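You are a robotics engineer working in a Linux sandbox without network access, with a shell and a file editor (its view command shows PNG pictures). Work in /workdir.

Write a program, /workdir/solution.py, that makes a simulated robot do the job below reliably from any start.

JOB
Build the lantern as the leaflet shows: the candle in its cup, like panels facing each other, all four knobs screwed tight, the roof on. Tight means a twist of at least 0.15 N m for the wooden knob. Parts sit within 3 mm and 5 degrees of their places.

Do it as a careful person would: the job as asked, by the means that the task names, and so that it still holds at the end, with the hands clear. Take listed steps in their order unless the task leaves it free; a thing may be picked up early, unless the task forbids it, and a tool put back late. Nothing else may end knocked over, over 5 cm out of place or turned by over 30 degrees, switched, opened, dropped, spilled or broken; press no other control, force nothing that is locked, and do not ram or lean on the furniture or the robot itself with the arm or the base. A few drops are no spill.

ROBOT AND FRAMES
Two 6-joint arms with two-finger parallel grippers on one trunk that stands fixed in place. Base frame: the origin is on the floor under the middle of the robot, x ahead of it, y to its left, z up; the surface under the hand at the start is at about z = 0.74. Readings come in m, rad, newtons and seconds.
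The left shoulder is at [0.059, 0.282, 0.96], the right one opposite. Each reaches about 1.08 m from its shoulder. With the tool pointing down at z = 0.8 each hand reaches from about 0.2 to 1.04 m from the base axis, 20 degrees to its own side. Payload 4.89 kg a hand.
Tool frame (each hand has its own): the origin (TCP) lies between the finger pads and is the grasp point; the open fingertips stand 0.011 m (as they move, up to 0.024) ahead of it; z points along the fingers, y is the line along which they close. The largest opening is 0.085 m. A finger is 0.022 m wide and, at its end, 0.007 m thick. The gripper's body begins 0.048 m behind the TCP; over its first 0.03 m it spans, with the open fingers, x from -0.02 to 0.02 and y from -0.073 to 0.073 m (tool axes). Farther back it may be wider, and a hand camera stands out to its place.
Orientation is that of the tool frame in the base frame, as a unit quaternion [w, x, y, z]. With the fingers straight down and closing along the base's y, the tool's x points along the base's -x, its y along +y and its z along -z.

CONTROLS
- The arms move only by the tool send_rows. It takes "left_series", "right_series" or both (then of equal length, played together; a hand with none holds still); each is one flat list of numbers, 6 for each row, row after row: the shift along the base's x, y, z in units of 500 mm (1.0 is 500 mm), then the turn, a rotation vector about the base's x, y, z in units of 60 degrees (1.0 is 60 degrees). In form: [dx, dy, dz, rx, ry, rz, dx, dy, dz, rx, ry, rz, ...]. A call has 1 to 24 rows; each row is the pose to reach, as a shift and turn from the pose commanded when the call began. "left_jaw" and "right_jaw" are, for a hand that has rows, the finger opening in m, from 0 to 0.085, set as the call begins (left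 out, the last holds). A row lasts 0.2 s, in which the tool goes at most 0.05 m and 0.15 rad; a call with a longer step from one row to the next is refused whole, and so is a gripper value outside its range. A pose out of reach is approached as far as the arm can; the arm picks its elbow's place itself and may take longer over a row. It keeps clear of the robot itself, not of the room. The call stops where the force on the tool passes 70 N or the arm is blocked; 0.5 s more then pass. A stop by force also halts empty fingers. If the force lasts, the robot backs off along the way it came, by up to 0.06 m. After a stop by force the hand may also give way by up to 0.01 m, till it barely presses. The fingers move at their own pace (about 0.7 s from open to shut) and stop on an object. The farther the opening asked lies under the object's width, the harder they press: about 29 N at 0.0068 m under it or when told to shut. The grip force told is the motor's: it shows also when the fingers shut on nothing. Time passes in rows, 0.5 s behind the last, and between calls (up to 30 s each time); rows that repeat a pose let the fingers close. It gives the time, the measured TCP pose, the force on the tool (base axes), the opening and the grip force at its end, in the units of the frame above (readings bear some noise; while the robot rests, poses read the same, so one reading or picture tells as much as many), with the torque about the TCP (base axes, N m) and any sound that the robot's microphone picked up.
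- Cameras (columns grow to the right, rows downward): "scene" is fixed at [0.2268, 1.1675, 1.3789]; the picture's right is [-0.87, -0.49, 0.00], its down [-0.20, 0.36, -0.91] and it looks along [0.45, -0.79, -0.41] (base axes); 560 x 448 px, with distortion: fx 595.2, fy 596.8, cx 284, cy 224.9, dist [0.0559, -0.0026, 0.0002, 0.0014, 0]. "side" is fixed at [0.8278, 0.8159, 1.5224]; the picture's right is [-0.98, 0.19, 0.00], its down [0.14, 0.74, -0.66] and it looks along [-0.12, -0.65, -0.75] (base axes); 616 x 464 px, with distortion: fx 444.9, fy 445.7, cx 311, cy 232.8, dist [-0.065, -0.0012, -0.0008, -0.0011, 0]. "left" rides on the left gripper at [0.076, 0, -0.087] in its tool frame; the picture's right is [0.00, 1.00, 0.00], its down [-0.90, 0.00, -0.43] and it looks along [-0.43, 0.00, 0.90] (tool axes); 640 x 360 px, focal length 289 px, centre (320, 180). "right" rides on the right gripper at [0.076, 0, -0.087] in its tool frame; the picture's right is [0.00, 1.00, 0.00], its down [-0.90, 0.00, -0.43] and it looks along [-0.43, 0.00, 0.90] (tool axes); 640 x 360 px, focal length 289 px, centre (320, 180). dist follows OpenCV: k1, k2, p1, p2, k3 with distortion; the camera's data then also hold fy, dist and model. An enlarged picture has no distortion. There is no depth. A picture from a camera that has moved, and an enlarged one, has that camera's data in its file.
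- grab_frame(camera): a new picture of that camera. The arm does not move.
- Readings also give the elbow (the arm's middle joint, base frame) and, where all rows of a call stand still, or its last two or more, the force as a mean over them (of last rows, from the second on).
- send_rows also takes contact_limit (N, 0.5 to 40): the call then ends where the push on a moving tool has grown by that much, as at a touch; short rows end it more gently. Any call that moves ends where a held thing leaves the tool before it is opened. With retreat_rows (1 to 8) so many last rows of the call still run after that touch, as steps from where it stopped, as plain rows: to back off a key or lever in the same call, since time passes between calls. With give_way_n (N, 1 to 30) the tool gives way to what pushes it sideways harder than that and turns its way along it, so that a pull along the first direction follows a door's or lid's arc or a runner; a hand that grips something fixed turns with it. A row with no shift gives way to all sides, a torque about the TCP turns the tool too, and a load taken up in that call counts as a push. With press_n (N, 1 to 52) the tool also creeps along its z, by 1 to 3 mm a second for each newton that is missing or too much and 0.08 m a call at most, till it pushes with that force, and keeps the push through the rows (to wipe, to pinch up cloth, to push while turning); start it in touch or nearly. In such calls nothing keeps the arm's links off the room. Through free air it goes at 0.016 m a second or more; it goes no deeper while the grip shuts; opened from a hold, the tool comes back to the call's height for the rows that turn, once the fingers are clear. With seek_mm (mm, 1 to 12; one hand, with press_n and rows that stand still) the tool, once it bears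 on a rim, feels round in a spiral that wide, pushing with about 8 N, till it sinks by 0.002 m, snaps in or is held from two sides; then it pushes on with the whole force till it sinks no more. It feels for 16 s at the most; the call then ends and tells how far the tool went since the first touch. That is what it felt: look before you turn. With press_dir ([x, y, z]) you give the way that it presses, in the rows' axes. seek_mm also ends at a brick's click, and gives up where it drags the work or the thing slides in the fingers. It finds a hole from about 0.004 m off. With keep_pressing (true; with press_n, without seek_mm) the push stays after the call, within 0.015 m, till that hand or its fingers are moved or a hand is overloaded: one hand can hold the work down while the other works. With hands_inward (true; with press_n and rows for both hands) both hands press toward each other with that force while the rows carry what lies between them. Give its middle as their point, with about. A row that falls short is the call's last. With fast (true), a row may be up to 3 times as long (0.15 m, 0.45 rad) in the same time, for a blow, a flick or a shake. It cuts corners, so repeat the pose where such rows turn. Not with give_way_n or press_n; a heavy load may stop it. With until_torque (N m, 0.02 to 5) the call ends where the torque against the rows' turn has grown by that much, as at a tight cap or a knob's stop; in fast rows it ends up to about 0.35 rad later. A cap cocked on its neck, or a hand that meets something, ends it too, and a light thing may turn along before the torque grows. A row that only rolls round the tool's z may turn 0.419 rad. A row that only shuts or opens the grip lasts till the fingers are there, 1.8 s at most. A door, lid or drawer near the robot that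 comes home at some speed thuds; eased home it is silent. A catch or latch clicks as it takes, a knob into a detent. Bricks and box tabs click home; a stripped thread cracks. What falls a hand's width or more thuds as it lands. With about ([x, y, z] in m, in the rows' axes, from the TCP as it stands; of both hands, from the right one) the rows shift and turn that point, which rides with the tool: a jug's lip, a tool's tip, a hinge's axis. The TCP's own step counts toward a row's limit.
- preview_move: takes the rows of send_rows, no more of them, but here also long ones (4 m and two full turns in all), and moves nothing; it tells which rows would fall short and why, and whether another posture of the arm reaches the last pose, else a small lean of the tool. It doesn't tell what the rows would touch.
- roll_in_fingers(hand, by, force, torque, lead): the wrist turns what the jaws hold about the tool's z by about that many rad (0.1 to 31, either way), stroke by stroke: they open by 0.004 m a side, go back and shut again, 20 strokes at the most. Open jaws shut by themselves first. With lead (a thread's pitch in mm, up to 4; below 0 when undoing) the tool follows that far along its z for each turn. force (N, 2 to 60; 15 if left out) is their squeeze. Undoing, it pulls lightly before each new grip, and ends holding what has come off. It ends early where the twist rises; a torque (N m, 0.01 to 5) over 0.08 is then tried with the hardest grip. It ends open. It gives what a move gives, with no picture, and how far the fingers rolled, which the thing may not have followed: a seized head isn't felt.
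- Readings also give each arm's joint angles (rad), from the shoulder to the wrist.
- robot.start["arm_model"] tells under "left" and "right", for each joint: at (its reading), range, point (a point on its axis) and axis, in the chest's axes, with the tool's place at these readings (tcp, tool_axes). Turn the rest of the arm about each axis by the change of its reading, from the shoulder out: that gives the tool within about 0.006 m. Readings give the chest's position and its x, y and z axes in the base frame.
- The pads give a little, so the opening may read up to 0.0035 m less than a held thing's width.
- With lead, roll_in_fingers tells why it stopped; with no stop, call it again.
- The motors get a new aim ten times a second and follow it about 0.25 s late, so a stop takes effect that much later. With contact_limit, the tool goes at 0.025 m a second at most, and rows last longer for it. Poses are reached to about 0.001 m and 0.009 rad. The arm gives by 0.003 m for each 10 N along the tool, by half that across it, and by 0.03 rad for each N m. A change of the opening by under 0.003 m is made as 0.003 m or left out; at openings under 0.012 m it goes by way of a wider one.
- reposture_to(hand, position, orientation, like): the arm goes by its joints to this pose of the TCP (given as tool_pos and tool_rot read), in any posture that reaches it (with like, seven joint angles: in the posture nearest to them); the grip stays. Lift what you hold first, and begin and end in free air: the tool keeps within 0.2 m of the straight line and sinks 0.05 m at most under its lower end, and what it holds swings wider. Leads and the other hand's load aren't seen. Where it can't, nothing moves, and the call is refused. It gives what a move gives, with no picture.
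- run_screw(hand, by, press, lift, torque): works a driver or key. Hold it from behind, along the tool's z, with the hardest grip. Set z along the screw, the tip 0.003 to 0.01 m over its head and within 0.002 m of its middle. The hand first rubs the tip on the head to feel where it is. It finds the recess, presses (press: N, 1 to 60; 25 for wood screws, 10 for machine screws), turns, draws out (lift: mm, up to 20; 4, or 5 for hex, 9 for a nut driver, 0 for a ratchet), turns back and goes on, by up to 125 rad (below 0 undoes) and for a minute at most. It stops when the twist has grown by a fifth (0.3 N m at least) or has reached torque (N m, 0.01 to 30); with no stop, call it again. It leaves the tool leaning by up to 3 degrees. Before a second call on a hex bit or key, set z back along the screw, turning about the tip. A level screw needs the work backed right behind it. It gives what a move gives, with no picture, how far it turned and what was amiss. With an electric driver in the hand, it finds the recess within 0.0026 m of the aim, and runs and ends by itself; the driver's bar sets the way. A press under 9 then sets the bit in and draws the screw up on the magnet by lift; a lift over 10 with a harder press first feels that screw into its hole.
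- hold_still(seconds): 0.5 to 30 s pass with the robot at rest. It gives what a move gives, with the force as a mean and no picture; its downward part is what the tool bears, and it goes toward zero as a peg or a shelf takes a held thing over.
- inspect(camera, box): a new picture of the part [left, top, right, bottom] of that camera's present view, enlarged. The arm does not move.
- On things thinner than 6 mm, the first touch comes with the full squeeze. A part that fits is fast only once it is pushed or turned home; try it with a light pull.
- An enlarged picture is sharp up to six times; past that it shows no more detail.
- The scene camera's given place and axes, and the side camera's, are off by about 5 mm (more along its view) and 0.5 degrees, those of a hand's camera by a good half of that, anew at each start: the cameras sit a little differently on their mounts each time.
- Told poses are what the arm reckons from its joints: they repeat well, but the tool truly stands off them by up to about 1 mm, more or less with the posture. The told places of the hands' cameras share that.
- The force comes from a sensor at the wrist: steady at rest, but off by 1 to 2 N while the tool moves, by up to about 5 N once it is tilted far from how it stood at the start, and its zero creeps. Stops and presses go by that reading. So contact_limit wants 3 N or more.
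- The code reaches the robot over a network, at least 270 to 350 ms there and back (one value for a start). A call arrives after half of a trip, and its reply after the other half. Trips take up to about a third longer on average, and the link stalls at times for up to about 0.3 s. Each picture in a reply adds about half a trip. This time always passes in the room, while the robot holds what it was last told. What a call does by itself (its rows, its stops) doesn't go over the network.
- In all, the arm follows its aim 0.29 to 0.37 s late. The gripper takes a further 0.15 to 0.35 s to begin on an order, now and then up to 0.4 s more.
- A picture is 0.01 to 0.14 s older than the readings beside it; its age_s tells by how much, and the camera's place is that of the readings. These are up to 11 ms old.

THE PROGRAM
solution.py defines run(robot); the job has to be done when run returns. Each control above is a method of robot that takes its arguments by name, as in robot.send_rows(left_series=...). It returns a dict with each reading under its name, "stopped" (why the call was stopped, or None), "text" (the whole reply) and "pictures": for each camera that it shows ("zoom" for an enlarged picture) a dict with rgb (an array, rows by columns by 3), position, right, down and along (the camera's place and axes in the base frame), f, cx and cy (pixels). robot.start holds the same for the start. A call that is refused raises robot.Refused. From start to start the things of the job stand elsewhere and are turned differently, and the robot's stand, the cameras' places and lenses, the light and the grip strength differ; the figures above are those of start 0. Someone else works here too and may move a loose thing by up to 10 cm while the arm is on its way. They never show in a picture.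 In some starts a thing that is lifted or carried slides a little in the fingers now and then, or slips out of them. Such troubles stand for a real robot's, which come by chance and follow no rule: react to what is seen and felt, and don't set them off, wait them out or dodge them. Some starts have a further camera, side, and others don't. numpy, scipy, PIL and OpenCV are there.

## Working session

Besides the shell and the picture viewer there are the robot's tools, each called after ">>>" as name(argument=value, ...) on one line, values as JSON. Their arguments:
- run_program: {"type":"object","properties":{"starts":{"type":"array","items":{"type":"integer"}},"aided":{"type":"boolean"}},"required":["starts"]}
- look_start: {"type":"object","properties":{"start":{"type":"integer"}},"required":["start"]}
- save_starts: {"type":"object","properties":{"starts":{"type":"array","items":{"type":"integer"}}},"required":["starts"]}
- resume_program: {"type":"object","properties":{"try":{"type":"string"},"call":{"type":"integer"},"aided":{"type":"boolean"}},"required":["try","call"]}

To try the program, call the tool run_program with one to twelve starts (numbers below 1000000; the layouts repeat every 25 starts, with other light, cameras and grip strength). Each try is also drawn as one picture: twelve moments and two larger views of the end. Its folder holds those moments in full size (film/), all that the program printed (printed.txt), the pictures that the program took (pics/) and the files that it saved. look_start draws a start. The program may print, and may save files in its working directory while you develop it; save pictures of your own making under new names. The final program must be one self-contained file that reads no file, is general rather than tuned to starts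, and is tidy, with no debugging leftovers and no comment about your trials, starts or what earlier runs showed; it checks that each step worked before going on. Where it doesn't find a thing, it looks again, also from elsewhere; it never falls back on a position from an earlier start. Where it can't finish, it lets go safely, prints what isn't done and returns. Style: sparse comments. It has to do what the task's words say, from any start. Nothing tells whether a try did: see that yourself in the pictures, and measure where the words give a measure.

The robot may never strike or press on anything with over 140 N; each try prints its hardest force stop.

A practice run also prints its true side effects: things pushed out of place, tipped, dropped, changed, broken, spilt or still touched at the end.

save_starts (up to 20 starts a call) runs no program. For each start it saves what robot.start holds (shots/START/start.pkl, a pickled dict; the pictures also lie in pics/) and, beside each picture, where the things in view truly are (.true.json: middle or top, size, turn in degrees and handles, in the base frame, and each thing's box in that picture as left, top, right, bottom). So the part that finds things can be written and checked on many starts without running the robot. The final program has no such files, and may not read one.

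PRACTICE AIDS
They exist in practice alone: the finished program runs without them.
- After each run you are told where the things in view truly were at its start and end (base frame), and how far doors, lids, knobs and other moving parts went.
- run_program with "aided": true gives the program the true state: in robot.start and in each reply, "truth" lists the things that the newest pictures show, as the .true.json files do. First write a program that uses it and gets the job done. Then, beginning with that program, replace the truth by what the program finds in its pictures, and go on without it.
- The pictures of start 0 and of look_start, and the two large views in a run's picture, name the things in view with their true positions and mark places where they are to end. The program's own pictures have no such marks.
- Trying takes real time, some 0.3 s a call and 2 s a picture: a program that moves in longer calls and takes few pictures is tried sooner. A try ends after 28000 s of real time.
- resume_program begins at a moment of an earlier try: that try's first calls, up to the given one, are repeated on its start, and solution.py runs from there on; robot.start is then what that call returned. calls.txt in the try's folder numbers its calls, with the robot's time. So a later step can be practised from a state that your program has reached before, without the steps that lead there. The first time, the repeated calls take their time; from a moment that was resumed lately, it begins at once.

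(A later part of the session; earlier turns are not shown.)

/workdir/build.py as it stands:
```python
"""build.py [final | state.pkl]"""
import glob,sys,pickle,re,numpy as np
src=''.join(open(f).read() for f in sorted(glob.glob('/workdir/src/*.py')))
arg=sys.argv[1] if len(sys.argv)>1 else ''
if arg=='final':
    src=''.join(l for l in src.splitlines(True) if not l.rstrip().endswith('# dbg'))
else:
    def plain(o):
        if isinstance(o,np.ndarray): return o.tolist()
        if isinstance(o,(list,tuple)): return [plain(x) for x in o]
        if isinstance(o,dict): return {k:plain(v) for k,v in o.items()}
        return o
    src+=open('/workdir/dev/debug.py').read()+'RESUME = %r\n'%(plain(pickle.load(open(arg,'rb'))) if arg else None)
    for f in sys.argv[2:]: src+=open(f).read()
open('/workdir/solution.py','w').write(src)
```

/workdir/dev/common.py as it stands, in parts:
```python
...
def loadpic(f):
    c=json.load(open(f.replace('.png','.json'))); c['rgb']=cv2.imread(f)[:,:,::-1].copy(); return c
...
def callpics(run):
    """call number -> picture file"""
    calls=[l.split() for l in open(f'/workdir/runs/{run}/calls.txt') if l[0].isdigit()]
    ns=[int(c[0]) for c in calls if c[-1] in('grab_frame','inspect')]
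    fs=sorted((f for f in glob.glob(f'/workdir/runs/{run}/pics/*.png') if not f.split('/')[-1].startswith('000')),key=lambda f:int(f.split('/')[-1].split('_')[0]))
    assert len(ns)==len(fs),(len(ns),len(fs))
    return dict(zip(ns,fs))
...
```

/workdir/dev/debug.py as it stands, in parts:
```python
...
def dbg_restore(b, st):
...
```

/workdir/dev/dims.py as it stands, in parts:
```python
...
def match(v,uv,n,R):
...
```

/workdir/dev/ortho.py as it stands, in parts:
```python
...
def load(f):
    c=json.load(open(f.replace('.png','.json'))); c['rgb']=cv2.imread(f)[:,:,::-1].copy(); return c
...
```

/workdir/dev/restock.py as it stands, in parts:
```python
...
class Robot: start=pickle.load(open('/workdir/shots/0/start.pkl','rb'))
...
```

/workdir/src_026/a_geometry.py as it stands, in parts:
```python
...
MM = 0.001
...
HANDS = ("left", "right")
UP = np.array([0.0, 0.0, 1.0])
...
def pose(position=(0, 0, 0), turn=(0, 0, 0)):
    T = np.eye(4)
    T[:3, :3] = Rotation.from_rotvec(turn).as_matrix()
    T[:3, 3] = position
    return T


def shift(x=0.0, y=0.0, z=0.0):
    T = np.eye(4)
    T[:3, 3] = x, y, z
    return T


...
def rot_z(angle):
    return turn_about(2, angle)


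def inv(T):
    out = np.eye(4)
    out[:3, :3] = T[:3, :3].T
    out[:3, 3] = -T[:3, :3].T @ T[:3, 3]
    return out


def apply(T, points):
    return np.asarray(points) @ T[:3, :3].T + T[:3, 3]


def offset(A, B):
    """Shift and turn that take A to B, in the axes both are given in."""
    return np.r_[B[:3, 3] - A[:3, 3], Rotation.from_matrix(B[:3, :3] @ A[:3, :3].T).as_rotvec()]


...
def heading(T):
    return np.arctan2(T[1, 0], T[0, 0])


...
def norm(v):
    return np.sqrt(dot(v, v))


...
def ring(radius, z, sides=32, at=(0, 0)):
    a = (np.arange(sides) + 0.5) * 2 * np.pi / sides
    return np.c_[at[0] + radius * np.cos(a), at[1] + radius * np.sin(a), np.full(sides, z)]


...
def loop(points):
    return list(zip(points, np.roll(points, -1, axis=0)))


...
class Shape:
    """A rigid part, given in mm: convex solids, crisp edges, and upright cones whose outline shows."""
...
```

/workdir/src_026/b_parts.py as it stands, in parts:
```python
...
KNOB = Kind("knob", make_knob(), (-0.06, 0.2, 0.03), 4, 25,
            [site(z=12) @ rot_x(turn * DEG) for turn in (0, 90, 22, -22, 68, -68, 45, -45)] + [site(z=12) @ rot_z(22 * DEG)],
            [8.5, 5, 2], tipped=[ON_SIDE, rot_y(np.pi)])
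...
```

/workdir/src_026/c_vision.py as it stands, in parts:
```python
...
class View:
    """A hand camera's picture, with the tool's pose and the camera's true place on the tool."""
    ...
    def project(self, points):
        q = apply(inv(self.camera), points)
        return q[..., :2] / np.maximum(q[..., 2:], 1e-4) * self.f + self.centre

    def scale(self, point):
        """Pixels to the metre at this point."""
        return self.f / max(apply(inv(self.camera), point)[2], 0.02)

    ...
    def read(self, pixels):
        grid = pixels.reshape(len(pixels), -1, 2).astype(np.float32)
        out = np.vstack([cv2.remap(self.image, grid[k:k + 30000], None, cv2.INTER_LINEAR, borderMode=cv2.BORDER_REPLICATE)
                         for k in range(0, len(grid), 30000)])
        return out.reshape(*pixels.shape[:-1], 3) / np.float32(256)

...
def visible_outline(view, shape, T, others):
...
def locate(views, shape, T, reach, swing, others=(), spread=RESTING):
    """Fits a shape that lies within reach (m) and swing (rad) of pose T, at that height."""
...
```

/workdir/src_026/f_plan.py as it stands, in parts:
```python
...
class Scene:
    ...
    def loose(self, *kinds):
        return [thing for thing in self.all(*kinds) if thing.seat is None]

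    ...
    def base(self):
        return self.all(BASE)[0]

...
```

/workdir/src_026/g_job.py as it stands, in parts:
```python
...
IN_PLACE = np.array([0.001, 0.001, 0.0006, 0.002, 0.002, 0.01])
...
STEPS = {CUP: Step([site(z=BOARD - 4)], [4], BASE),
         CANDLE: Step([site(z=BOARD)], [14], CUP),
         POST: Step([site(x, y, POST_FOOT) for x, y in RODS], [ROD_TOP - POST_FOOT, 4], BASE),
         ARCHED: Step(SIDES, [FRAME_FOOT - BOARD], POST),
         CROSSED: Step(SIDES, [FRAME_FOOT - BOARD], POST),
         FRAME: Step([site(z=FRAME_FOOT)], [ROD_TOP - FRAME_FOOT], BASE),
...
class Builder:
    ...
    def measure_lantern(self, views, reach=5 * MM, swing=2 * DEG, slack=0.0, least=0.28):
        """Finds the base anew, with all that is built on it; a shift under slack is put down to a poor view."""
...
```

View /tmp/m.png

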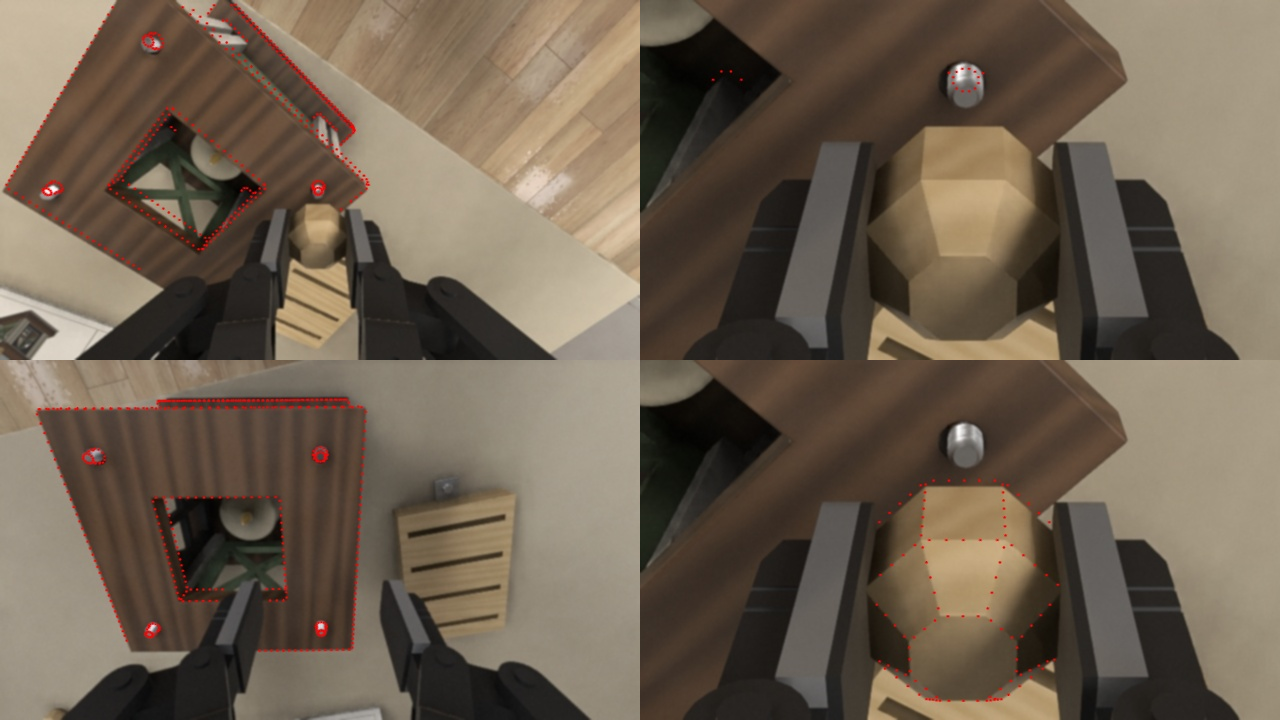

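```bash
cd /workdir; cat dev/flipk.py; cat dev/debug.py; ls runs/027_start63/pics | sed -n '95,125p'; ls runs/027_start63/*.pkl; cat src/a_geometry.py; du -sh runs; df -h . | tail -1
```

```text
"""all knob close looks of a run, each taken for a standing knob: qualities as is / upright / lying / upside down"""
exec(open('/workdir/dev/restock.py').read().split("if __name__")[0])
out=[]
def dbg(*a):
    if a[0]=='  flipped': out.append(a[2] if out else a[1:])
for run in sys.argv[1:]:
    P=callpics(run); M=mounts(run); res=[]; t0=time.time()
    for l in open(f'/workdir/runs/{run}/log.txt'):
        m=re.match(r'#(\d+)   measure knob \((\S+) (\S+) (\S+)\|(\S+) t(\S+)\).* q (\S+)',l)
        if m and float(m[7])>0.3 and float(m[6])<45:
            out=[]; n=int(m[1]); b=Builder(Robot()); t=Thing(KNOB,at(float(m[2])*MM,float(m[3])*MM,float(m[5]))); b.scene.things=[t]
            v=View(loadpic(P[n]),M[P[n].split('_')[-1][:-4]],0.041)
            try: b.measure([v],t,swing=22.5*DEG); r='ULD'[round(lean(t.pose)/1.57)]
            except Trouble as e: r='T'
            res.append('%s %d/%d/%d'%(r,out[0][0]*100,out[1]*100,out[2]*100))
    print(run,' '.join(res),'%.1fs'%((time.time()-t0)/max(1,len(res))))


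# ---- development only
import os, resource, pickle, time, traceback
_D = {'n': 0, 'robot': None, 'draw': True}
def _fmt(a):
    if isinstance(a, Hand):
        return f"{a.name[0].upper()} {_fmt(a.pose)} w{a.opening*1000:.1f} F{a.force.round(1).tolist()} T{a.torque.round(2).tolist()}" + (f" STOP[{a.stopped}]" if a.stopped else "")
    if isinstance(a, np.ndarray) and a.shape == (4, 4):
        tilt = lean(a) / DEG
        return "(%.1f %.1f %.1f|%.1f t%.1f)" % (*a[:3, 3] * 1000, heading(a) / DEG, min(tilt, 180 - tilt) if tilt > 125 else tilt)
    if isinstance(a, np.ndarray) and a.shape == (6,):
        return "<%.2f %.2f %.2f|%.2f %.2f %.2f>" % (*a[:3] * 1000, *a[3:] / DEG)
    return str(a)
def dbg(*a):
    with open('log.txt', 'a') as f: print(f"#{_D['n']}", *map(_fmt, a), file=f)
def dbg_draw(name, views, items, others):
    if not _D['draw']: return
    v = views[0]; im = (v.image // 256).astype(np.uint8)
    for sh, T in items:
        P, _ = visible_outline(v, sh, T, others)
        for p in v.project(apply(T, P)): cv2.circle(im, tuple(np.round(p * 16).astype(int)), 10, (255, 0, 0), -1, cv2.LINE_AA, 4)
    cv2.imwrite(f"d{_D['n']:04d}_{name}.jpg", im[:, :, ::-1])
class _Spy:
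    def __init__(s, r): s.r = r; s.start = r.start; s.Refused = r.Refused; s.b = None
    def __getattr__(s, k):
        def call(**kw):
            _D['n'] += 1
            r = getattr(s.r, k)(**kw)
            extra = [l for l in r['text'].split('\n') if not l.startswith(('left', 'right', 'chest', 'clock'))]
            if extra and k not in ('grab_frame', 'inspect'): dbg('TEXT', extra)
            return r
        return call
def dbg_state(b):
    st = dict(things=[(t.kind.name, t.pose, t.seat) for t in b.scene.things], corners=b.scene.corners, mounts=[h.mount for h in b.hands], n=_D['n'])
    pickle.dump(st, open(f"state{_D['n']:04d}.pkl", 'wb'))
def dbg_restore(b, st):
    kinds = {k.name: k for k in (LEAFLET, RACK, BASE, *STEPS)}
    for name, T, seat in st['things']:
        b.scene.things.append(Thing(kinds[name], np.array(T))); b.scene.things[-1].seat = None if seat is None else np.array(seat); b.scene.things[-1].tight = True
    b.scene.corners = np.array(st['corners']); _D['n'] = st['n']
    for h, m in zip(b.hands, st['mounts']): h.mount[:] = m; b.calibrated.add(h)
    first = b.survey
    def skip(): b.survey = first
    if not RESURVEY: b.survey = skip
def dbg_run(b):
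    b.robot = _Spy(b.robot)
    for h in b.hands: h.robot = b.robot
    if RESUME: dbg_restore(b, RESUME)
    dbg_inject(b); inner = b.build_in
    def build_in(kind):
        dbg_state(b); dbg('=====', kind.name, 'cpu %.0f' % time.process_time(), 'rss', resource.getrusage(resource.RUSAGE_SELF).ru_maxrss // 1024); inner(kind)
    b.build_in = build_in
    try:
        b.work()
    except Exception:
        dbg(traceback.format_exc()); print(traceback.format_exc().splitlines()[-1])
INJECT = {}; RESURVEY = False
def dbg_inject(b):
    """INJECT[start] = [(kind name, nth long carry, share of the level way, tilt deg, tilt heading)]"""
    m = re.search(r'start(\d+)', os.getcwd())
    todo = list(INJECT.get(int(m[1]) if m else None, INJECT.get(None, [])))
    dbg('cwd', os.getcwd(), todo)
    seen = collections.Counter(); move = Hand.move
    def dropping(h, poses, **o):
        if h.held and 'jaw' in o and norm(poses[-1][:2, 3] - h.pose[:2, 3]) > 0.08:
            name = h.held.kind.name; seen[name] += 1
            for ev in todo:
                if ev[:2] == (name, seen[name]):
                    d = np.cumsum([0] + [norm(A[:2, 3] - B[:2, 3]) for A, B in zip(poses, poses[1:])])
                    k = int(np.searchsorted(d, ev[2] * d[-1] if ev[2] > 0 else d[-1] + ev[2]))
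                    move(h, poses[:k]); rest = poses[k:k + 4]
                    if ev[3]:
                        T = moved(h.pose, [0, 0, 0, *(ev[3] * DEG * np.r_[heading_vector(ev[4] * DEG), 0])])
                        move(h, line(h.pose, T)); rest = [h.pose] * 3
                    t, h.held = h.held, None
                    dbg('INJECT', name, h.pose @ h.grip)
                    h.follow(rest, jaw=t.form.width + 0.012); h.held = t; h.set_jaw(0)
        return move(h, poses, **o)
    Hand.move = dropping
130_left.json
130_left.png
132_left.json
132_left.png
134_left.json
134_left.png
136_left.json
136_left.png
139_left.json
139_left.png
141_left.json
141_left.png
143_left.json
143_left.png
145_left.json
145_left.png
149_right.json
149_right.png
151_right.json
151_right.png
153_right.json
153_right.png
155_right.json
155_right.png
158_right.json
158_right.png
160_right.json
160_right.png
162_right.json
162_right.png
164_right.json
runs/027_start63/state0042.pkl
runs/027_start63/state0091.pkl
runs/027_start63/state0137.pkl
runs/027_start63/state0158.pkl
runs/027_start63/state0176.pkl
runs/027_start63/state0197.pkl
runs/027_start63/state0216.pkl
runs/027_start63/state0260.pkl
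runs/027_start63/state0282.pkl
runs/027_start63/state0304.pkl
runs/027_start63/state0329.pkl
runs/027_start63/state0353.pkl
runs/027_start63/state0382.pkl
runs/027_start63/state0401.pkl
runs/027_start63/state0424.pkl
runs/027_start63/state0480.pkl
runs/027_start63/state0520.pkl
runs/027_start63/state0562.pkl
"""Builds the lantern kit: cup, candle, posts, panels, top frame, knobs and roof."""
import collections
import contextlib
import copy
import functools
import itertools
import re

import cv2
import numpy as np
from scipy import ndimage
from scipy.spatial import ConvexHull
from scipy.spatial.transform import Rotation

MM = 0.001
DEG = np.pi / 180
TABLE = 0.74
HANDS = ("left", "right")
UP = np.array([0.0, 0.0, 1.0])


# ---------------------------------------------------------------- poses

def pose(position=(0, 0, 0), turn=(0, 0, 0)):
    T = np.eye(4)
    T[:3, :3] = Rotation.from_rotvec(turn).as_matrix()
    T[:3, 3] = position
    return T


def shift(x=0.0, y=0.0, z=0.0):
    T = np.eye(4)
    T[:3, 3] = x, y, z
    return T


def turn_about(axis, angle):
    i, j = (axis + 1) % 3, (axis + 2) % 3
    T = np.eye(4)
    T[i, i] = T[j, j] = np.cos(angle)
    T[j, i] = np.sin(angle)
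    T[i, j] = -T[j, i]
    return T


def rot_x(angle):
    return turn_about(0, angle)


def rot_y(angle):
    return turn_about(1, angle)


def rot_z(angle):
    return turn_about(2, angle)


def inv(T):
    out = np.eye(4)
    out[:3, :3] = T[:3, :3].T
    out[:3, 3] = -T[:3, :3].T @ T[:3, 3]
    return out


def apply(T, points):
    return np.asarray(points) @ T[:3, :3].T + T[:3, 3]


def offset(A, B):
    """Shift and turn that take A to B, in the axes both are given in."""
    return np.r_[B[:3, 3] - A[:3, 3], Rotation.from_matrix(B[:3, :3] @ A[:3, :3].T).as_rotvec()]


def moved(T, twist):
    out = pose(turn=twist[3:]) @ T
    out[:3, 3] = T[:3, 3] + twist[:3]
    return out


def spun(T, point, turn):
    """The pose turned about a point of its own, by a rotation vector in the world's axes."""
    return moved(T @ shift(*point), np.r_[0, 0, 0, turn]) @ shift(*-point)


def raised(T, height):
    return shift(z=height) @ T


def heading(T):
    return np.arctan2(T[1, 0], T[0, 0])


def lean(T):
    return np.arccos(np.clip(T[2, 2], -1, 1))


def wrap(angle, period=2 * np.pi):
    return (angle + period / 2) % period - period / 2


def dot(a, b):
    return np.einsum("...i,...i", a, b)


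def norm(v):
    return np.sqrt(dot(v, v))


# ---------------------------------------------------------------- shapes

def ring(radius, z, sides=32, at=(0, 0)):
    a = (np.arange(sides) + 0.5) * 2 * np.pi / sides
    return np.c_[at[0] + radius * np.cos(a), at[1] + radius * np.sin(a), np.full(sides, z)]


def square(side, z, at=(0, 0)):
    return ring(side / np.sqrt(2), z, 4, at)


def box(xs, ys, zs):
    return np.array(list(itertools.product(xs, ys, zs)), float)


def loop(points):
    return list(zip(points, np.roll(points, -1, axis=0)))


def facets(*rings):
    """The edges of a faceted body through these rings."""
    return sum((loop(r) for r in rings), []) + [e for a, b in zip(rings, rings[1:]) for e in zip(a, b)]


def quarters(points):
    return [apply(rot_z(k * np.pi / 2), points) for k in range(4)]


def bounding_planes(vertices):
    planes = ConvexHull(vertices).equations
    return planes[np.unique(planes.round(6), axis=0, return_index=True)[1]]


class Shape:
    """A rigid part, given in mm: convex solids, crisp edges, and upright cones whose outline shows."""

    def __init__(self, solids, edges=(), cones=(), spacing=3.0, period=90):
        self.solids = [np.asarray(vertices, float) * MM for vertices in solids]
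        self.cones = np.array(cones, float).reshape(-1, 6) * MM
        self.spacing = spacing * MM
        self.period = period * DEG
        planes = [bounding_planes(vertices) for vertices in self.solids]
        self.vertices, self.planes = np.vstack(self.solids), np.vstack(planes)
        self.first_vertices, self.first_planes = (np.cumsum([0] + [len(p) for p in parts[:-1]])
                                                  for parts in (self.solids, planes))
        self.middle = (self.vertices.min(0) + self.vertices.max(0)) / 2
        self.radius = norm(self.vertices - self.middle).max()
        self.height = self.vertices[:, 2].max()
        self.points, self.tangents = self.sample(np.reshape(edges, (-1, 2, 3)) * MM)

    def sample(self, edges):
        """Evenly spaced points on these edges, and their tangents."""
        spans = edges[:, 1] - edges[:, 0]
        counts = (norm(spans) / self.spacing + 0.37).astype(int).clip(1)
        edge = np.repeat(np.arange(len(edges)), counts)
        shares = (np.arange(len(edge)) - (np.cumsum(counts) - counts)[edge] + 0.5) / counts[edge]
        return edges[edge, 0] + shares[:, None] * spans[edge], (spans / norm(spans)[:, None])[edge]

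    def hides(self, eye, points, margin):
        """Which points the shape, grown by the margin, hides from the eye."""
        normals = self.planes[:, :3]
        rates = (normals @ (points - eye).T).astype(np.float32) + np.float32(1e-12)
        crossings = (margin - normals @ eye - self.planes[:, 3]).astype(np.float32)[:, None] / rates
        entries, exits = crossings * (rates < 0), np.where(rates > 0, crossings, 1)
        hidden = np.zeros(len(points), bool)
        for a, b in itertools.pairwise([*self.first_planes, None]):
            hidden |= entries[a:b].max(0, initial=0) < exits[a:b].min(0, initial=1)
        return hidden

    def distance(self, points):
        return np.maximum.reduceat(points @ self.planes[:, :3].T + self.planes[:, 3], self.first_planes, -1).min(-1)

    def separations(self, other, T):
        """How far each solid of the other shape, at pose T, stays beyond a face of each of these."""
        heights = self.planes[:, :3] @ apply(T, other.vertices).T + self.planes[:, 3:]
        return np.maximum.reduceat(np.minimum.reduceat(heights, other.first_vertices, 1), self.first_planes, 0)

    def outline(self, eye):
        """Points and tangents of the edges that are seen from eye (in the shape's frame)."""
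        points, tangents = self.points, self.tangents
        if len(self.cones):
            x, y, r0, z0, r1, z1 = self.cones.T
            cosines = (r0 + (r1 - r0) * (eye[2] - z0) / (z1 - z0)) / np.hypot(eye[0] - x, eye[1] - y).clip(1e-9)
            a = np.arctan2(eye[1] - y, eye[0] - x) + np.outer([-1, 1], np.arccos(cosines.clip(-1, 1)))
            ends = np.array([[x + r * np.cos(a), y + r * np.sin(a), z + 0 * a] for r, z in ((r0, z0), (r1, z1))])
            flanks = self.sample(ends.transpose(2, 3, 0, 1)[:, np.abs(cosines) < 1].reshape(-1, 2, 3))
            points, tangents = np.vstack([points, flanks[0]]), np.vstack([tangents, flanks[1]])
        rays = points - eye
        seen = ~self.hides(eye, points, -0.1 * MM) & (dot(rays, tangents) ** 2 < 0.9775 * dot(rays, rays))
        return points[seen], tangents[seen]


def joined(bodies, period=90):
    """One shape of several upright ones, each given with its pose."""
    whole = Shape([apply(T, solid) / MM for shape, T in bodies for solid in shape.solids], period=period)
    whole.points = np.vstack([apply(T, shape.points) for shape, T in bodies])
    whole.tangents = np.vstack([shape.tangents @ T[:3, :3].T for shape, T in bodies])
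    whole.cones = np.vstack([shape.cones + [T[0, 3], T[1, 3], 0, T[2, 3], 0, T[2, 3]] for shape, T in bodies])
    return whole


def gap(a, A, b, B):
    """A lower bound on the distance between two shapes."""
    T = inv(A) @ B
    rough = norm(apply(T, b.middle) - a.middle) - a.radius - b.radius
    return rough if rough > 0.03 else np.maximum(a.separations(b, T), b.separations(a, inv(T)).T).min()


def lowest(shape, T):
    return (shape.vertices @ T[2, :3]).min() + T[2, 3]


def highest(shape, T):
    return (shape.vertices @ T[2, :3]).max() + T[2, 3]


def line(A, B, step=0.035, turn=0.11):
    """Poses on the straight way from A (left out) to B."""
    twist = offset(A, B)
    count = int(max(norm(twist[:3]) / step, norm(twist[3:]) / turn)) + 1
    return [moved(A, twist * (k + 1) / count) for k in range(count)]


def subdivided(poses, step, turn=0.11):
    """The way through these poses (the first left out) in short steps."""
    return [T for A, B in itertools.pairwise(poses) for T in line(A, B, step, turn)]
3.1G	runs
/dev/vda        252G  4.6G   77G   6% /
```

```bash
cd /workdir; for d in runs/0{16,24,26,27}_start*; do grep -A9 "grip knob" $d/log.txt | grep -E "lowered|TEXT" | sed -e 's/#[0-9]* *//' | paste - - | cut -c1-150; done | grep lowered | sort -k4 -g | awk 'NR%2==0' | head -70
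```

```text
lowered <0.39 0.85 -0.69|-0.31 0.39 0.61>	TEXT ['fingers rolled: 10.001', 'strokes: 5']
lowered <-0.50 -0.69 -0.32|-0.42 -0.12 0.68>	TEXT ['fingers rolled: 10.001', 'strokes: 5']
lowered <0.16 0.64 -0.19|-0.30 0.04 -0.10>	TEXT ['fingers rolled: 10.001', 'strokes: 5']
lowered <-0.20 -0.99 -0.01|0.29 0.41 0.02>	TEXT ['fingers rolled: 10.001', 'strokes: 5']
lowered <-0.60 -0.12 0.01|-0.21 0.12 -0.04>	TEXT ['fingers rolled: 10.001', 'strokes: 5']
lowered <-1.14 -0.13 0.07|-0.04 -0.02 -0.30>	TEXT ['fingers rolled: 10.001', 'strokes: 5']
lowered <-0.23 0.78 0.10|0.07 0.82 0.38>	TEXT ['fingers rolled: 10.001', 'strokes: 5']
lowered <-0.07 1.09 0.15|0.65 0.15 -0.32>	TEXT ['fingers rolled: 10.001', 'strokes: 5']
lowered <-0.36 -0.23 0.15|-0.12 0.17 -0.15>	TEXT ['fingers rolled: 10.001', 'strokes: 5']
lowered <0.41 -0.41 0.16|0.16 -0.28 0.38>	TEXT ['fingers rolled: 10.001', 'strokes: 5']
lowered <-0.00 -0.69 0.20|-0.07 -0.04 0.13>	TEXT ['fingers rolled: 10.001', 'strokes: 5']
lowered <-0.42 0.67 0.28|-0.23 0.38 0.33>	TEXT ['fingers rolled: 10.001', 'strokes: 5']
lowered <-0.26 -0.27 0.41|-0.19 0.13 -0.03>	TEXT ['fingers rolled: 10.001', 'strokes: 5']
lowered <-0.10 0.34 0.47|-0.18 0.30 -0.56>	TEXT ['fingers rolled: 10.001', 'strokes: 5']
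lowered <-0.77 -0.42 0.49|0.10 0.56 0.26>	TEXT ['fingers rolled: 10.001', 'strokes: 5']
lowered <0.06 -0.78 0.54|-0.26 0.02 -0.03>	TEXT ["stopped in row 6 (right hand): the force on the tool changed by as much as was asked; the commanded 
lowered <-0.68 -0.24 0.59|-0.02 0.33 0.42>	TEXT ['fingers rolled: 10.001', 'strokes: 5']
lowered <0.19 -0.01 0.69|-0.04 0.05 -0.44>	TEXT ['fingers rolled: 10.001', 'strokes: 5']
lowered <-0.69 1.26 0.78|-0.26 0.16 0.05>	TEXT ['fingers rolled: 10.001', 'strokes: 5']
lowered <1.62 0.69 0.85|0.31 0.33 -0.15>	TEXT ["stopped in row 6 (right hand): the force on the tool changed by as much as was asked; the commanded po
lowered <-0.07 -0.20 0.94|-0.50 -0.22 0.09>	TEXT ['fingers rolled: 10.001', 'strokes: 5']
lowered <0.40 0.27 1.00|0.08 0.09 0.14>	TEXT ["stopped in row 6 (right hand): the force on the tool changed by as much as was asked; the commanded pos
lowered <-0.23 -0.72 1.12|-0.29 0.03 0.56>	TEXT ['fingers rolled: 10.001', 'strokes: 5']
lowered <-0.81 -0.07 1.15|-0.04 -0.14 0.38>	TEXT ['fingers rolled: 10.001', 'strokes: 5']
lowered <0.02 -0.60 1.25|-0.15 -0.09 0.05>	TEXT ["stopped in row 6 (right hand): the force on the tool changed by as much as was asked; the commanded 
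lowered <0.08 0.33 1.38|0.08 -0.16 -0.02>	TEXT ["stopped in row 6 (right hand): the force on the tool changed by as much as was asked; the commanded p
lowered <-0.58 0.33 1.47|0.19 0.36 0.11>	TEXT ['fingers rolled: 10.001', 'strokes: 5']
lowered <-0.13 0.35 1.56|0.03 -0.22 0.28>	TEXT ["stopped in row 6 (right hand): the force on the tool changed by as much as was asked; the commanded p
lowered <0.10 0.50 1.69|0.23 0.09 -0.52>	TEXT ['fingers rolled: 10.001', 'strokes: 5']
lowered <-0.59 -0.91 1.70|0.06 -0.63 -0.08>	TEXT ["stopped in row 9 (right hand): the force on the tool changed by as much as was asked; the commanded
lowered <0.16 -0.76 2.11|0.11 0.11 -0.03>	TEXT ["stopped in row 7 (right hand): the force on the tool changed by as much as was asked; the commanded p
lowered <-0.21 0.19 2.25|0.24 -0.13 -0.28>	TEXT ['heard: thud, thud, thud', 'fingers rolled: 6.109', 'strokes: 3', 'stopped: the grip shut on nothing'
```

```bash
cd /workdir; cat dev/restock.py; cat src/d_search.py
```

```text
"""restock.py RUN STATE_N END_CALL [kind x y z] : offline take_stock on a later survey"""
exec(open('/workdir/dev/common.py').read()); exec(open('/workdir/dev/debug.py').read()); _D['draw']=False
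class Robot: start=pickle.load(open('/workdir/shots/0/start.pkl','rb'))
def setup(run,stn,end,lost=None):
    P=callpics(run); b=Builder(Robot())
    dbg_restore(b,pickle.load(open(f'/workdir/runs/{run}/state{stn:04d}.pkl','rb')))
    M={h.name:h.mount for h in b.hands}
    ns=[n for n in sorted(P) if n<=end and 'zoom' not in P[n]][-18:]
    V=[View(loadpic(P[n]),M[P[n].split('_')[-1][:-4]],0.085) for n in ns]
    if lost:
        t=[t for t in b.scene.things if t.kind.name.startswith(lost[0]) and t.seat is None][0]; t.pose=shift(*(float(x)*MM for x in lost[1:4]))
    return b,Survey(V)
if __name__=='__main__':
    a=sys.argv; b,sv=setup(a[1],int(a[2]),int(a[3]),a[4:] or None); t0=time.process_time()
    def dbg(*a):
        if a[0]!='  slot': print(*map(_fmt,a),'%.0fs'%(time.process_time()-t0))
    print(b.take_stock(sv),'%.0fs'%(time.process_time()-t0),resource.getrusage(resource.RUSAGE_SELF).ru_maxrss//1024)
    ims=[draw(v,[(t.shape,t.pose) for t in b.scene.loose(*STEPS)]) for v in sv.views]
    sheet(ims,'/workdir/m1.png',4,0.6)


# ---------------------------------------------------------------- finding things

CELL = 3 * MM
CELLS = np.dstack(np.meshgrid(np.arange(0.45, 1.35, CELL), np.arange(-0.9, 0.9, CELL), [TABLE], indexing="ij"))
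TINT_AXES = np.array([[1, 1, 1], [3, 0, -3], [-1.5, 3, -1.5]]) / 3
TINT_SPREAD = np.array([0.35, 0.07, 0.04])
TILTS = [pose(turn=turn) for turn in np.vstack([np.zeros(3), ring(9 * DEG, 0, 6), ring(18 * DEG, 0, 12)])]
CUBE = box(*[(0, -1, 1)] * 3)


def likeness(view, kind, rgb):
    if kind.colour is None:
        return 1.0
    return np.exp(-0.5 * norm(((tint(rgb) - view.bare[1]) @ TINT_AXES.T - kind.colour) / TINT_SPREAD) ** 2)


def colour_match(views, kind, T, others):
    """How well the colour inside a shape's outline suits its kind (0 to 1)."""
    shape, shares = kind.role.shape, []
    for view in views:
        points = visible_outline(view, shape, T, others)[0]
        if len(points) > 10:
            pixels = view.project(apply(T, shape.middle + 0.8 * (points - shape.middle)))
            shares.append(likeness(view, kind, np.median(view.read(pixels), axis=0)))
    return np.median(shares) if shares else 0.0


def score(views, kind, fit, others):
    """How surely a fit shows a thing of this kind, from its edges and its colour."""
    shown = min(1, fit.count / (0.6 * len(kind.shape.points)))
    return fit.quality * shown * np.sqrt(colour_match(views, kind, fit.pose, others))


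def footprint(shape, T):
    """The bounding lines of a shape's shadow on the table."""
    return ConvexHull(apply(T, shape.vertices)[:, :2]).equations


def outside(lines, points):
    return (points[..., :2] @ lines[:, :2].T + lines[:, 2]).max(-1)


def clear_views(views, point, others, most=5):
    """The nearest views in which nothing hides this point."""
    def clear(view):
        eye = view.camera[:3, 3]
        return view.lookup(view.free_of_gripper, point) and not any(
            shape.hides(apply(inv(T), eye), apply(inv(T), [point]), 0)[0] for shape, T in in_line(eye, point, 0, others))

    return list(itertools.islice(filter(clear, sorted(views, key=lambda view: -view.scale(point))), most))


def flame_first(views, T, others):
    """The pose of a lying candle, turned end for end if the yellow flame shows at its other end."""
    end_for_end = site(z=CANDLE_HEIGHT) @ rot_y(np.pi)

    def yellowness(P):
        flame = apply(P, np.outer(CANDLE_HEIGHT + np.array([4, 6, 8]), UP * MM))
        seen = clear_views(views, flame[1], others + [(CANDLE.shape, P @ end_for_end)])
        return np.median([((tint(v.read(v.project(flame))) - v.bare[1]) @ TINT_AXES[1]).max() for v in seen] or 0.2)

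    return max(T, T @ end_for_end, key=yellowness)


class Survey:
    """Views of the whole table, where in them it is bare, and for each kind what may be one, with its score."""

    def __init__(self, views):
        self.views = views
        self.candidates = collections.defaultdict(list)
        bare = sum(v.lookup(v.bare[0], CELLS).astype(int) for v in views)
        rows, columns = (np.flatnonzero((bare >= 2).sum(axis) > 0.15 / CELL) for axis in (1, 0))
        self.corners = CELLS[rows[0], columns[0], :2] - 4 * MM, CELLS[rows[-1], columns[-1], :2] + 4 * MM
        self.room = ndimage.distance_transform_edt(bare == 0) * CELL
        self.room[((CELLS[..., :2] < self.corners[0]) | (CELLS[..., :2] > self.corners[1])).any(-1)] = 0

    def spots(self, kind, rest, stride, others):
        """The cells where a thing may lie: not bare, not taken by another, and of its colour."""
        inner = -footprint(kind.shape, rest)[:, 2].max()
        spots = CELLS[::stride, ::stride][self.room[::stride, ::stride] > 0.8 * inner]
        for other in others:
            spots = spots[outside(footprint(*other), spots) > 0.5 * inner]
        if len(spots) and stride == 1:
            middles = spots + apply(rest, kind.shape.middle)
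            suits = [likeness(v, kind, v.read(v.project(middles))) * v.lookup(v.free_of_gripper, middles)
                     for v in self.views]
            spots = spots[np.sort(suits, axis=0)[-2] > 0.3]
        return spots

    def search(self, kind, rests, others, tries):
        """The best fits of a kind in any of these resting poses; each has a score from edges and colour."""
        shape, guesses = kind.shape, []
        for rest, period in rests:
            width = norm(apply(rest, shape.vertices)[:, :2]).max()
            stride = 1 + (width > 0.08) + (width > 0.2)
            spots = self.spots(kind, rest, stride, others)
            tiles = np.floor(spots[:, :2] / (0.04 * stride)) @ [1000, 1]
            turns = np.linspace(0, period, 1 + int(period * width / (1.6 * stride * CELL)), endpoint=False)
            for tile in np.unique(tiles):
                middle = spots[tiles == tile].mean(0)
                near = clear_views(self.views, middle + apply(rest, shape.middle), others)
                if len(near) > 1:
                    poses = [shift(*middle) @ rot_z(turn) @ rest for turn in turns]
                    T, merit = best_guess(near, shape, poses, spots[tiles == tile] - middle, stride * CELL, others)
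                    guesses.append((merit * np.sqrt(colour_match(near, kind, T, others)), T, near,
                                    1.5 * stride * CELL / width * (period > 0)))
        fits = []
        for _, T, near, swing in sorted(guesses, key=lambda guess: -guess[0]):
            if len(fits) < tries and not any(fit.score > 0.4 and gap(shape, T, shape, fit.pose) < -3 * MM for fit in fits):
                if kind is LEAFLET:
                    near, along = self.views, np.outer(np.arange(-0.2, 0.2, 0.004), T[:3, 1])
                    T = best_guess(near, shape, [locate(near, shape, T, 6 * MM, swing).pose], along, 0.006, [])[0]
                fits.append(locate(near, shape, T, 4 * MM, swing, others))
                fits[-1].score = score(near, kind, fits[-1], others)
        return fits

    def search_near(self, kind, place, others, tries=12):
        """The best fits of a kind round a place, where it may lean on other things or lie on top of them."""
        shape, guesses, fits = kind.shape, [], []
        tops = {round(apply(T, solid)[:, 2].max(), 2) for body, T in others for solid in body.solids
                if outside(footprint(body, T), place) < 0.09 and body is not LEAFLET.shape}
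        step = np.clip(shape.radius / 12, 3 * MM, 6 * MM)
        for level in tops | {TABLE}:
            middle = np.r_[place[:2], level]
            views = clear_views(self.views, middle + 0.02 * UP, others, 4) or clear_views(self.views, middle, [], 4)
            for (rest, period), tilt in itertools.product(kind.upright + kind.tipped, TILTS[:1 + 18 * (step > 3 * MM)]):
                width = norm(apply(rest, shape.vertices)[:, :2]).max()
                turns = np.linspace(0, period, 1 + int(period * width / (2.2 * step)), endpoint=False)
                poses = [shift(*middle) @ kind.resting(tilt @ rot_z(turn) @ rest) for turn in turns]
                T, merit = best_guess(views, shape, poses, grid(0.06, step), step, [])
                if all(gap(shape, T, *body) > -8 * MM for body in others):
                    guesses.append((merit * np.sqrt(colour_match(views, kind, T, others)), T))
        for _, T in sorted(guesses, key=lambda guess: -guess[0])[:tries]:
            views = clear_views(self.views, apply(T, shape.middle), others) or clear_views(self.views, T[:3, 3], [])
            for share in (0.7, 0.4, 0.25):
                poses = [spun(T, shape.middle, share * 1.5 * step / shape.radius * turn) for turn in CUBE]
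                T = best_guess(views, shape, poses, share * step * box(*[range(-2, 3)] * 3), share * step, others)[0]
            fits.append(Fit(views, shape, T, PERCHED, others, 2.5 * MM))
            fits[-1].score = score(views, kind, fits[-1], others)
        return fits
```

```bash
cd /workdir; cat dev/common.py; cat > dev/rodset.py <<'EOF'
"""collects all knob aims: (run, call, state, wide path, zoom path, hand, opening)"""
exec(open('/workdir/dev/restock.py').read().split("if __name__")[0])
import glob
out=[]
for d in sorted(glob.glob('/workdir/runs/0*_start*')):
    run=d.split('/')[-1]
    if run[:3] not in ('014','016','017','024','026','027') or not os.path.exists(d+'/log.txt'): continue
    P=callpics(run); L=open(d+'/log.txt').read().split('\n'); sts=sorted(int(p[-8:-4]) for p in glob.glob(d+'/state*.pkl'))
    for k,l in enumerate(L):
        m=re.match(r'#(\d+)   grip knob',l)
        if m and k+2<len(L) and '  near' in L[k+2]:
            n=int(m[1])
            if n not in P or 'zoom' not in P[n]: continue
            st=max(s for s in sts if s<=n)
            roll=[x for x in L[k:k+14] if 'fingers rolled' in x]
            out.append(dict(run=run,n=n,st=st,wide=P[n-1],zoom=P[n],lantern=L[k+1],near=L[k+2],roll=roll[:1]))
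pickle.dump(out,open('/workdir/dev/rodset.pkl','wb')); print(len(out))
EOF
python3 build.py; python3 dev/rodset.py
```

```text
import glob,json,pickle,time,sys
def dbg(*a): pass
dbg_draw=dbg_save=dbg
for _f in sorted(glob.glob('/workdir/src/*.py')): exec(compile(open(_f).read(),_f,'exec'))
np.set_printoptions(precision=2,suppress=True,linewidth=170)
def loadpic(f):
    c=json.load(open(f.replace('.png','.json'))); c['rgb']=cv2.imread(f)[:,:,::-1].copy(); return c
def at(x,y,yaw,z=0.74): return pose((x,y,z),(0,0,yaw*DEG))
def draw(v,items,im=None):
    im=(v.image // 256).astype(np.uint8) if im is None else im
    for sh,T in items:
        P,_=visible_outline(v,sh,T,[])
        for p in v.project(apply(T,P)): cv2.circle(im,tuple(np.round(p*16).astype(int)),10,(255,0,0),-1,cv2.LINE_AA,4)
    return im
def sheet(ims,out,cols=3,scale=1):
    ims=[cv2.resize(i,(640,360)) if i.shape[:2]!=(360,640) else i for i in ims]
    while len(ims)%cols: ims.append(ims[0]*0)
    W=np.vstack([np.hstack(ims[i:i+cols]) for i in range(0,len(ims),cols)])[:,:,::-1]
    cv2.imwrite(out,cv2.resize(W,None,fx=scale,fy=scale,interpolation=cv2.INTER_AREA))
def callpics(run):
    """call number -> picture file"""
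    calls=[l.split() for l in open(f'/workdir/runs/{run}/calls.txt') if l[0].isdigit()]
    ns=[int(c[0]) for c in calls if c[-1] in('grab_frame','inspect')]
    fs=sorted((f for f in glob.glob(f'/workdir/runs/{run}/pics/*.png') if not f.split('/')[-1].startswith('000')),key=lambda f:int(f.split('/')[-1].split('_')[0]))
    assert len(ns)==len(fs),(len(ns),len(fs))
    return dict(zip(ns,fs))
def mounts(run): return dict(zip(HANDS,pickle.load(open(sorted(glob.glob(f'/workdir/runs/{run}/state*'))[0],'rb'))['mounts']))
120
```

```bash
cd /workdir; cat > dev/rodview.py <<'EOF'
exec(open('/workdir/dev/restock.py').read().split("if __name__")[0])
S=pickle.load(open('/workdir/dev/rodset.pkl','rb'))
def prepare(e):
    b=Builder(Robot()); dbg_restore(b,pickle.load(open(f"/workdir/runs/{e['run']}/state{e['st']:04d}.pkl",'rb')))
    hn=e['wide'].split('_')[-1][:-4]; h=b.hands[HANDS.index(hn)]
    wide,zoom=(View(loadpic(e[k]),h.mount,0.0248) for k in ('wide','zoom'))
    h.pose=wide.tool; h.opening=0.0248
    seat=min(STEPS[KNOB].seats,key=lambda S:norm((b.scene.base.pose@S)[:2,3]-wide.tool[:2,3]))
    knob=min(b.scene.loose(KNOB),key=lambda t:0); h.held=knob
    h.grip=inv(h.pose)@shift(*h.pose[:3,3]-0.028*UP)@rot_z(heading(h.pose))
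    return b,h,wide,zoom,seat
def crop(v,point,items,r=0.009,size=160):
    c=v.project(point); k=size/2/(r*v.scale(point))
    A=np.array([[k,0,size/2-k*c[0]],[0,k,size/2-k*c[1]]])
    im=cv2.warpAffine((v.image//256).astype(np.uint8),A,(size,size),flags=cv2.INTER_CUBIC)
    for sh,T,col in items:
        P,_=visible_outline(v,sh,T,[])
        for p in v.project(apply(T,P))@A[:,:2].T+A[:,2]: cv2.circle(im,tuple(np.round(p*16).astype(int)),12,col,-1,cv2.LINE_AA,4)
    return im
def tiles(ims,out,cols):
    while len(ims)%cols: ims.append(ims[0]*0)
    cv2.imwrite(out,np.vstack([np.hstack(ims[i:i+cols]) for i in range(0,len(ims),cols)])[:,:,::-1])
if __name__=='__main__':
    ims=[]
    for e in S[::3]:
        b,h,wide,zoom,seat=prepare(e)
        ims.append(crop(zoom,apply(b.scene.base.pose@seat,[0,0,0.004]),[],size=200))
    tiles(ims,'/tmp/m.png',8)
EOF
python3 dev/rodview.py
```

```text
(no output)
```

View /tmp/m.png

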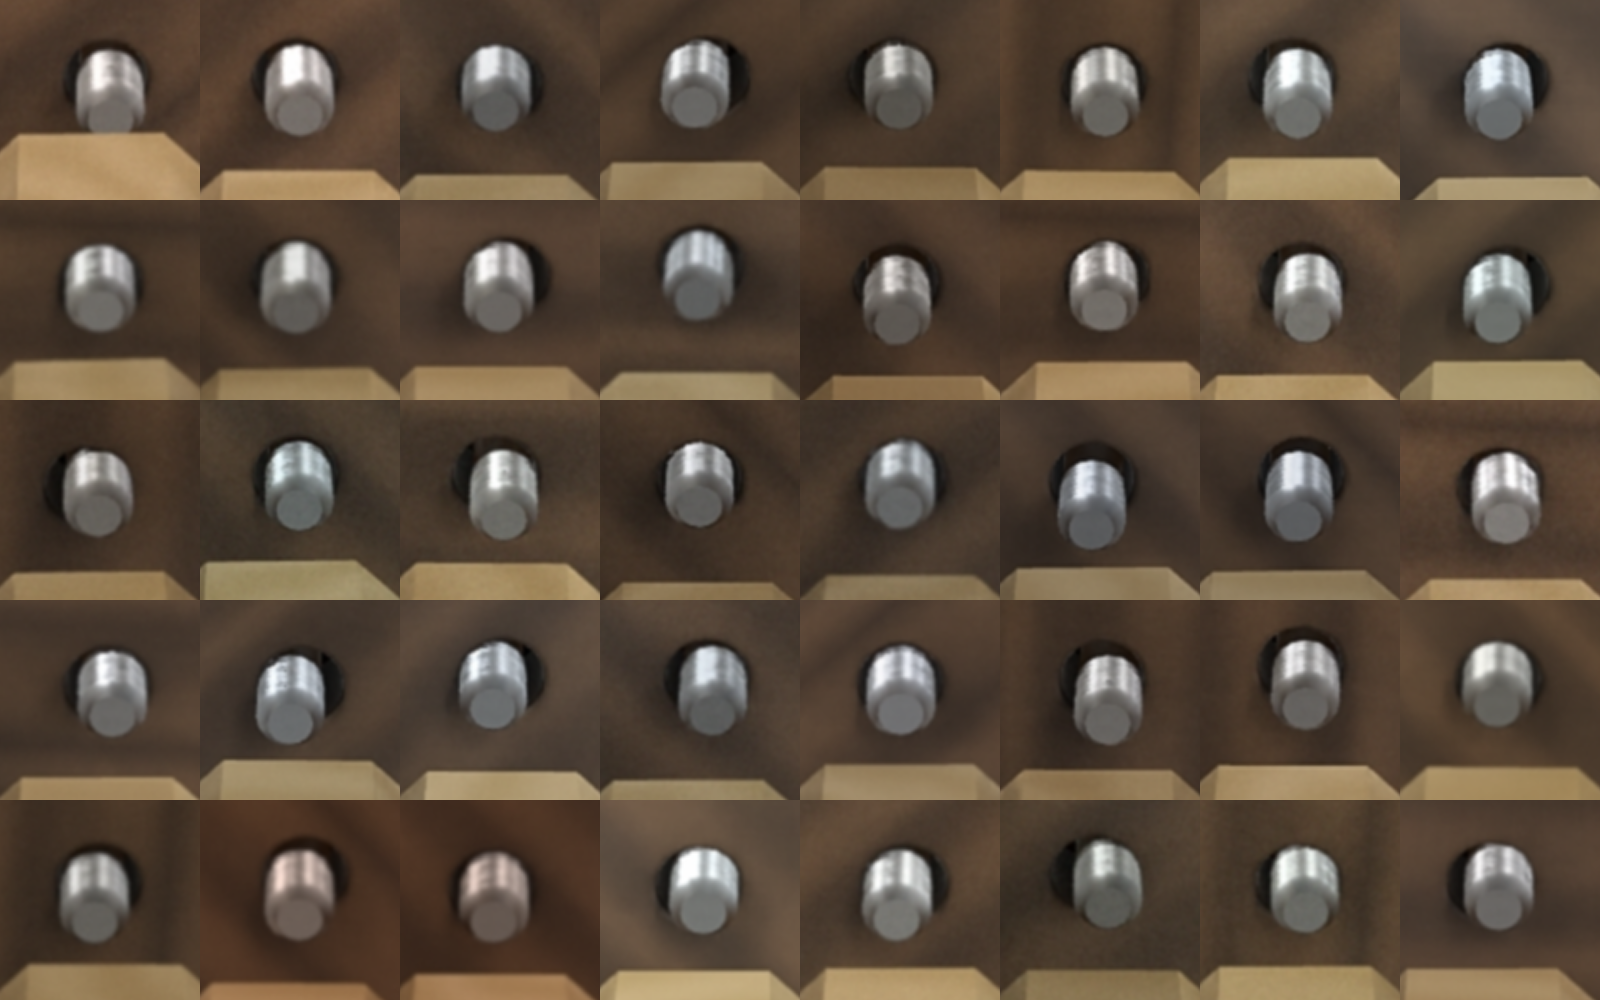

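```bash
cd /workdir; cat > dev/rodfit.py <<'EOF'
exec(open('/workdir/dev/rodview.py').read().split("if __name__=='__main__':\n    ims")[0])
def stub(r=3.0,foot=0.0,sh=5.0,rt=2.15):
    rings=[ring(r,foot,24),ring(r,sh,24),ring(rt,6,24)]
    return Shape([np.vstack(rings)],loop(rings[0])+loop(rings[2]),[(0,0,r,foot,r,sh),(0,0,r,sh,rt,6)],spacing=0.4,period=0)
if __name__=='__main__':
    pickle.dump(0,open('/dev/null','wb')); ims=[]; res=[]
    variants=[stub(),stub(foot=-0.5),stub(foot=0.5),stub(r=2.9),stub(rt=2.0),stub(sh=4.6)]
    for k,e in enumerate(S):
        b,h,wide,zoom,seat=prepare(e); before=b.scene.base.pose@seat
        try: b.measure_lantern([wide])
        except Trouble: print('T',e['run'],e['n'])
        T=b.scene.base.pose@seat
        fits=[locate([zoom],sh,T,3.5*MM,0,[(KNOB.shape,h.pose@h.grip)]*0,IN_PLACE) for sh in variants]
        f=fits[0]; res.append([x.quality for x in fits]+[*offset(T,f.pose)[:3]*1000,*offset(before,f.pose)[:3]*1000,f.count])
        ims.append(crop(zoom,apply(f.pose,[0,0,0.004]),[(variants[0],f.pose,(255,0,0))],r=0.007,size=130))
    res=np.array(res); print(res.mean(0),res.std(0),res.min(0),res.max(0),sep='\n')
    tiles(ims,'/tmp/m.png',12)
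EOF
python3 dev/rodfit.py
```

```text
[ 0.6   0.62  0.6   0.47  0.59  0.59 -0.14 -0.07  0.12 -0.34 -0.13  0.05 75.29]
[0.06 0.07 0.05 0.05 0.06 0.06 0.76 0.56 0.09 0.62 0.68 0.68 0.45]
[ 0.42  0.44  0.45  0.33  0.42  0.42 -1.39 -1.63 -0.08 -2.47 -3.11 -1.87 75.  ]
[ 0.71  0.77  0.7   0.59  0.71  0.71  2.43  1.77  0.29  1.68  1.67  1.46 76.  ]
```

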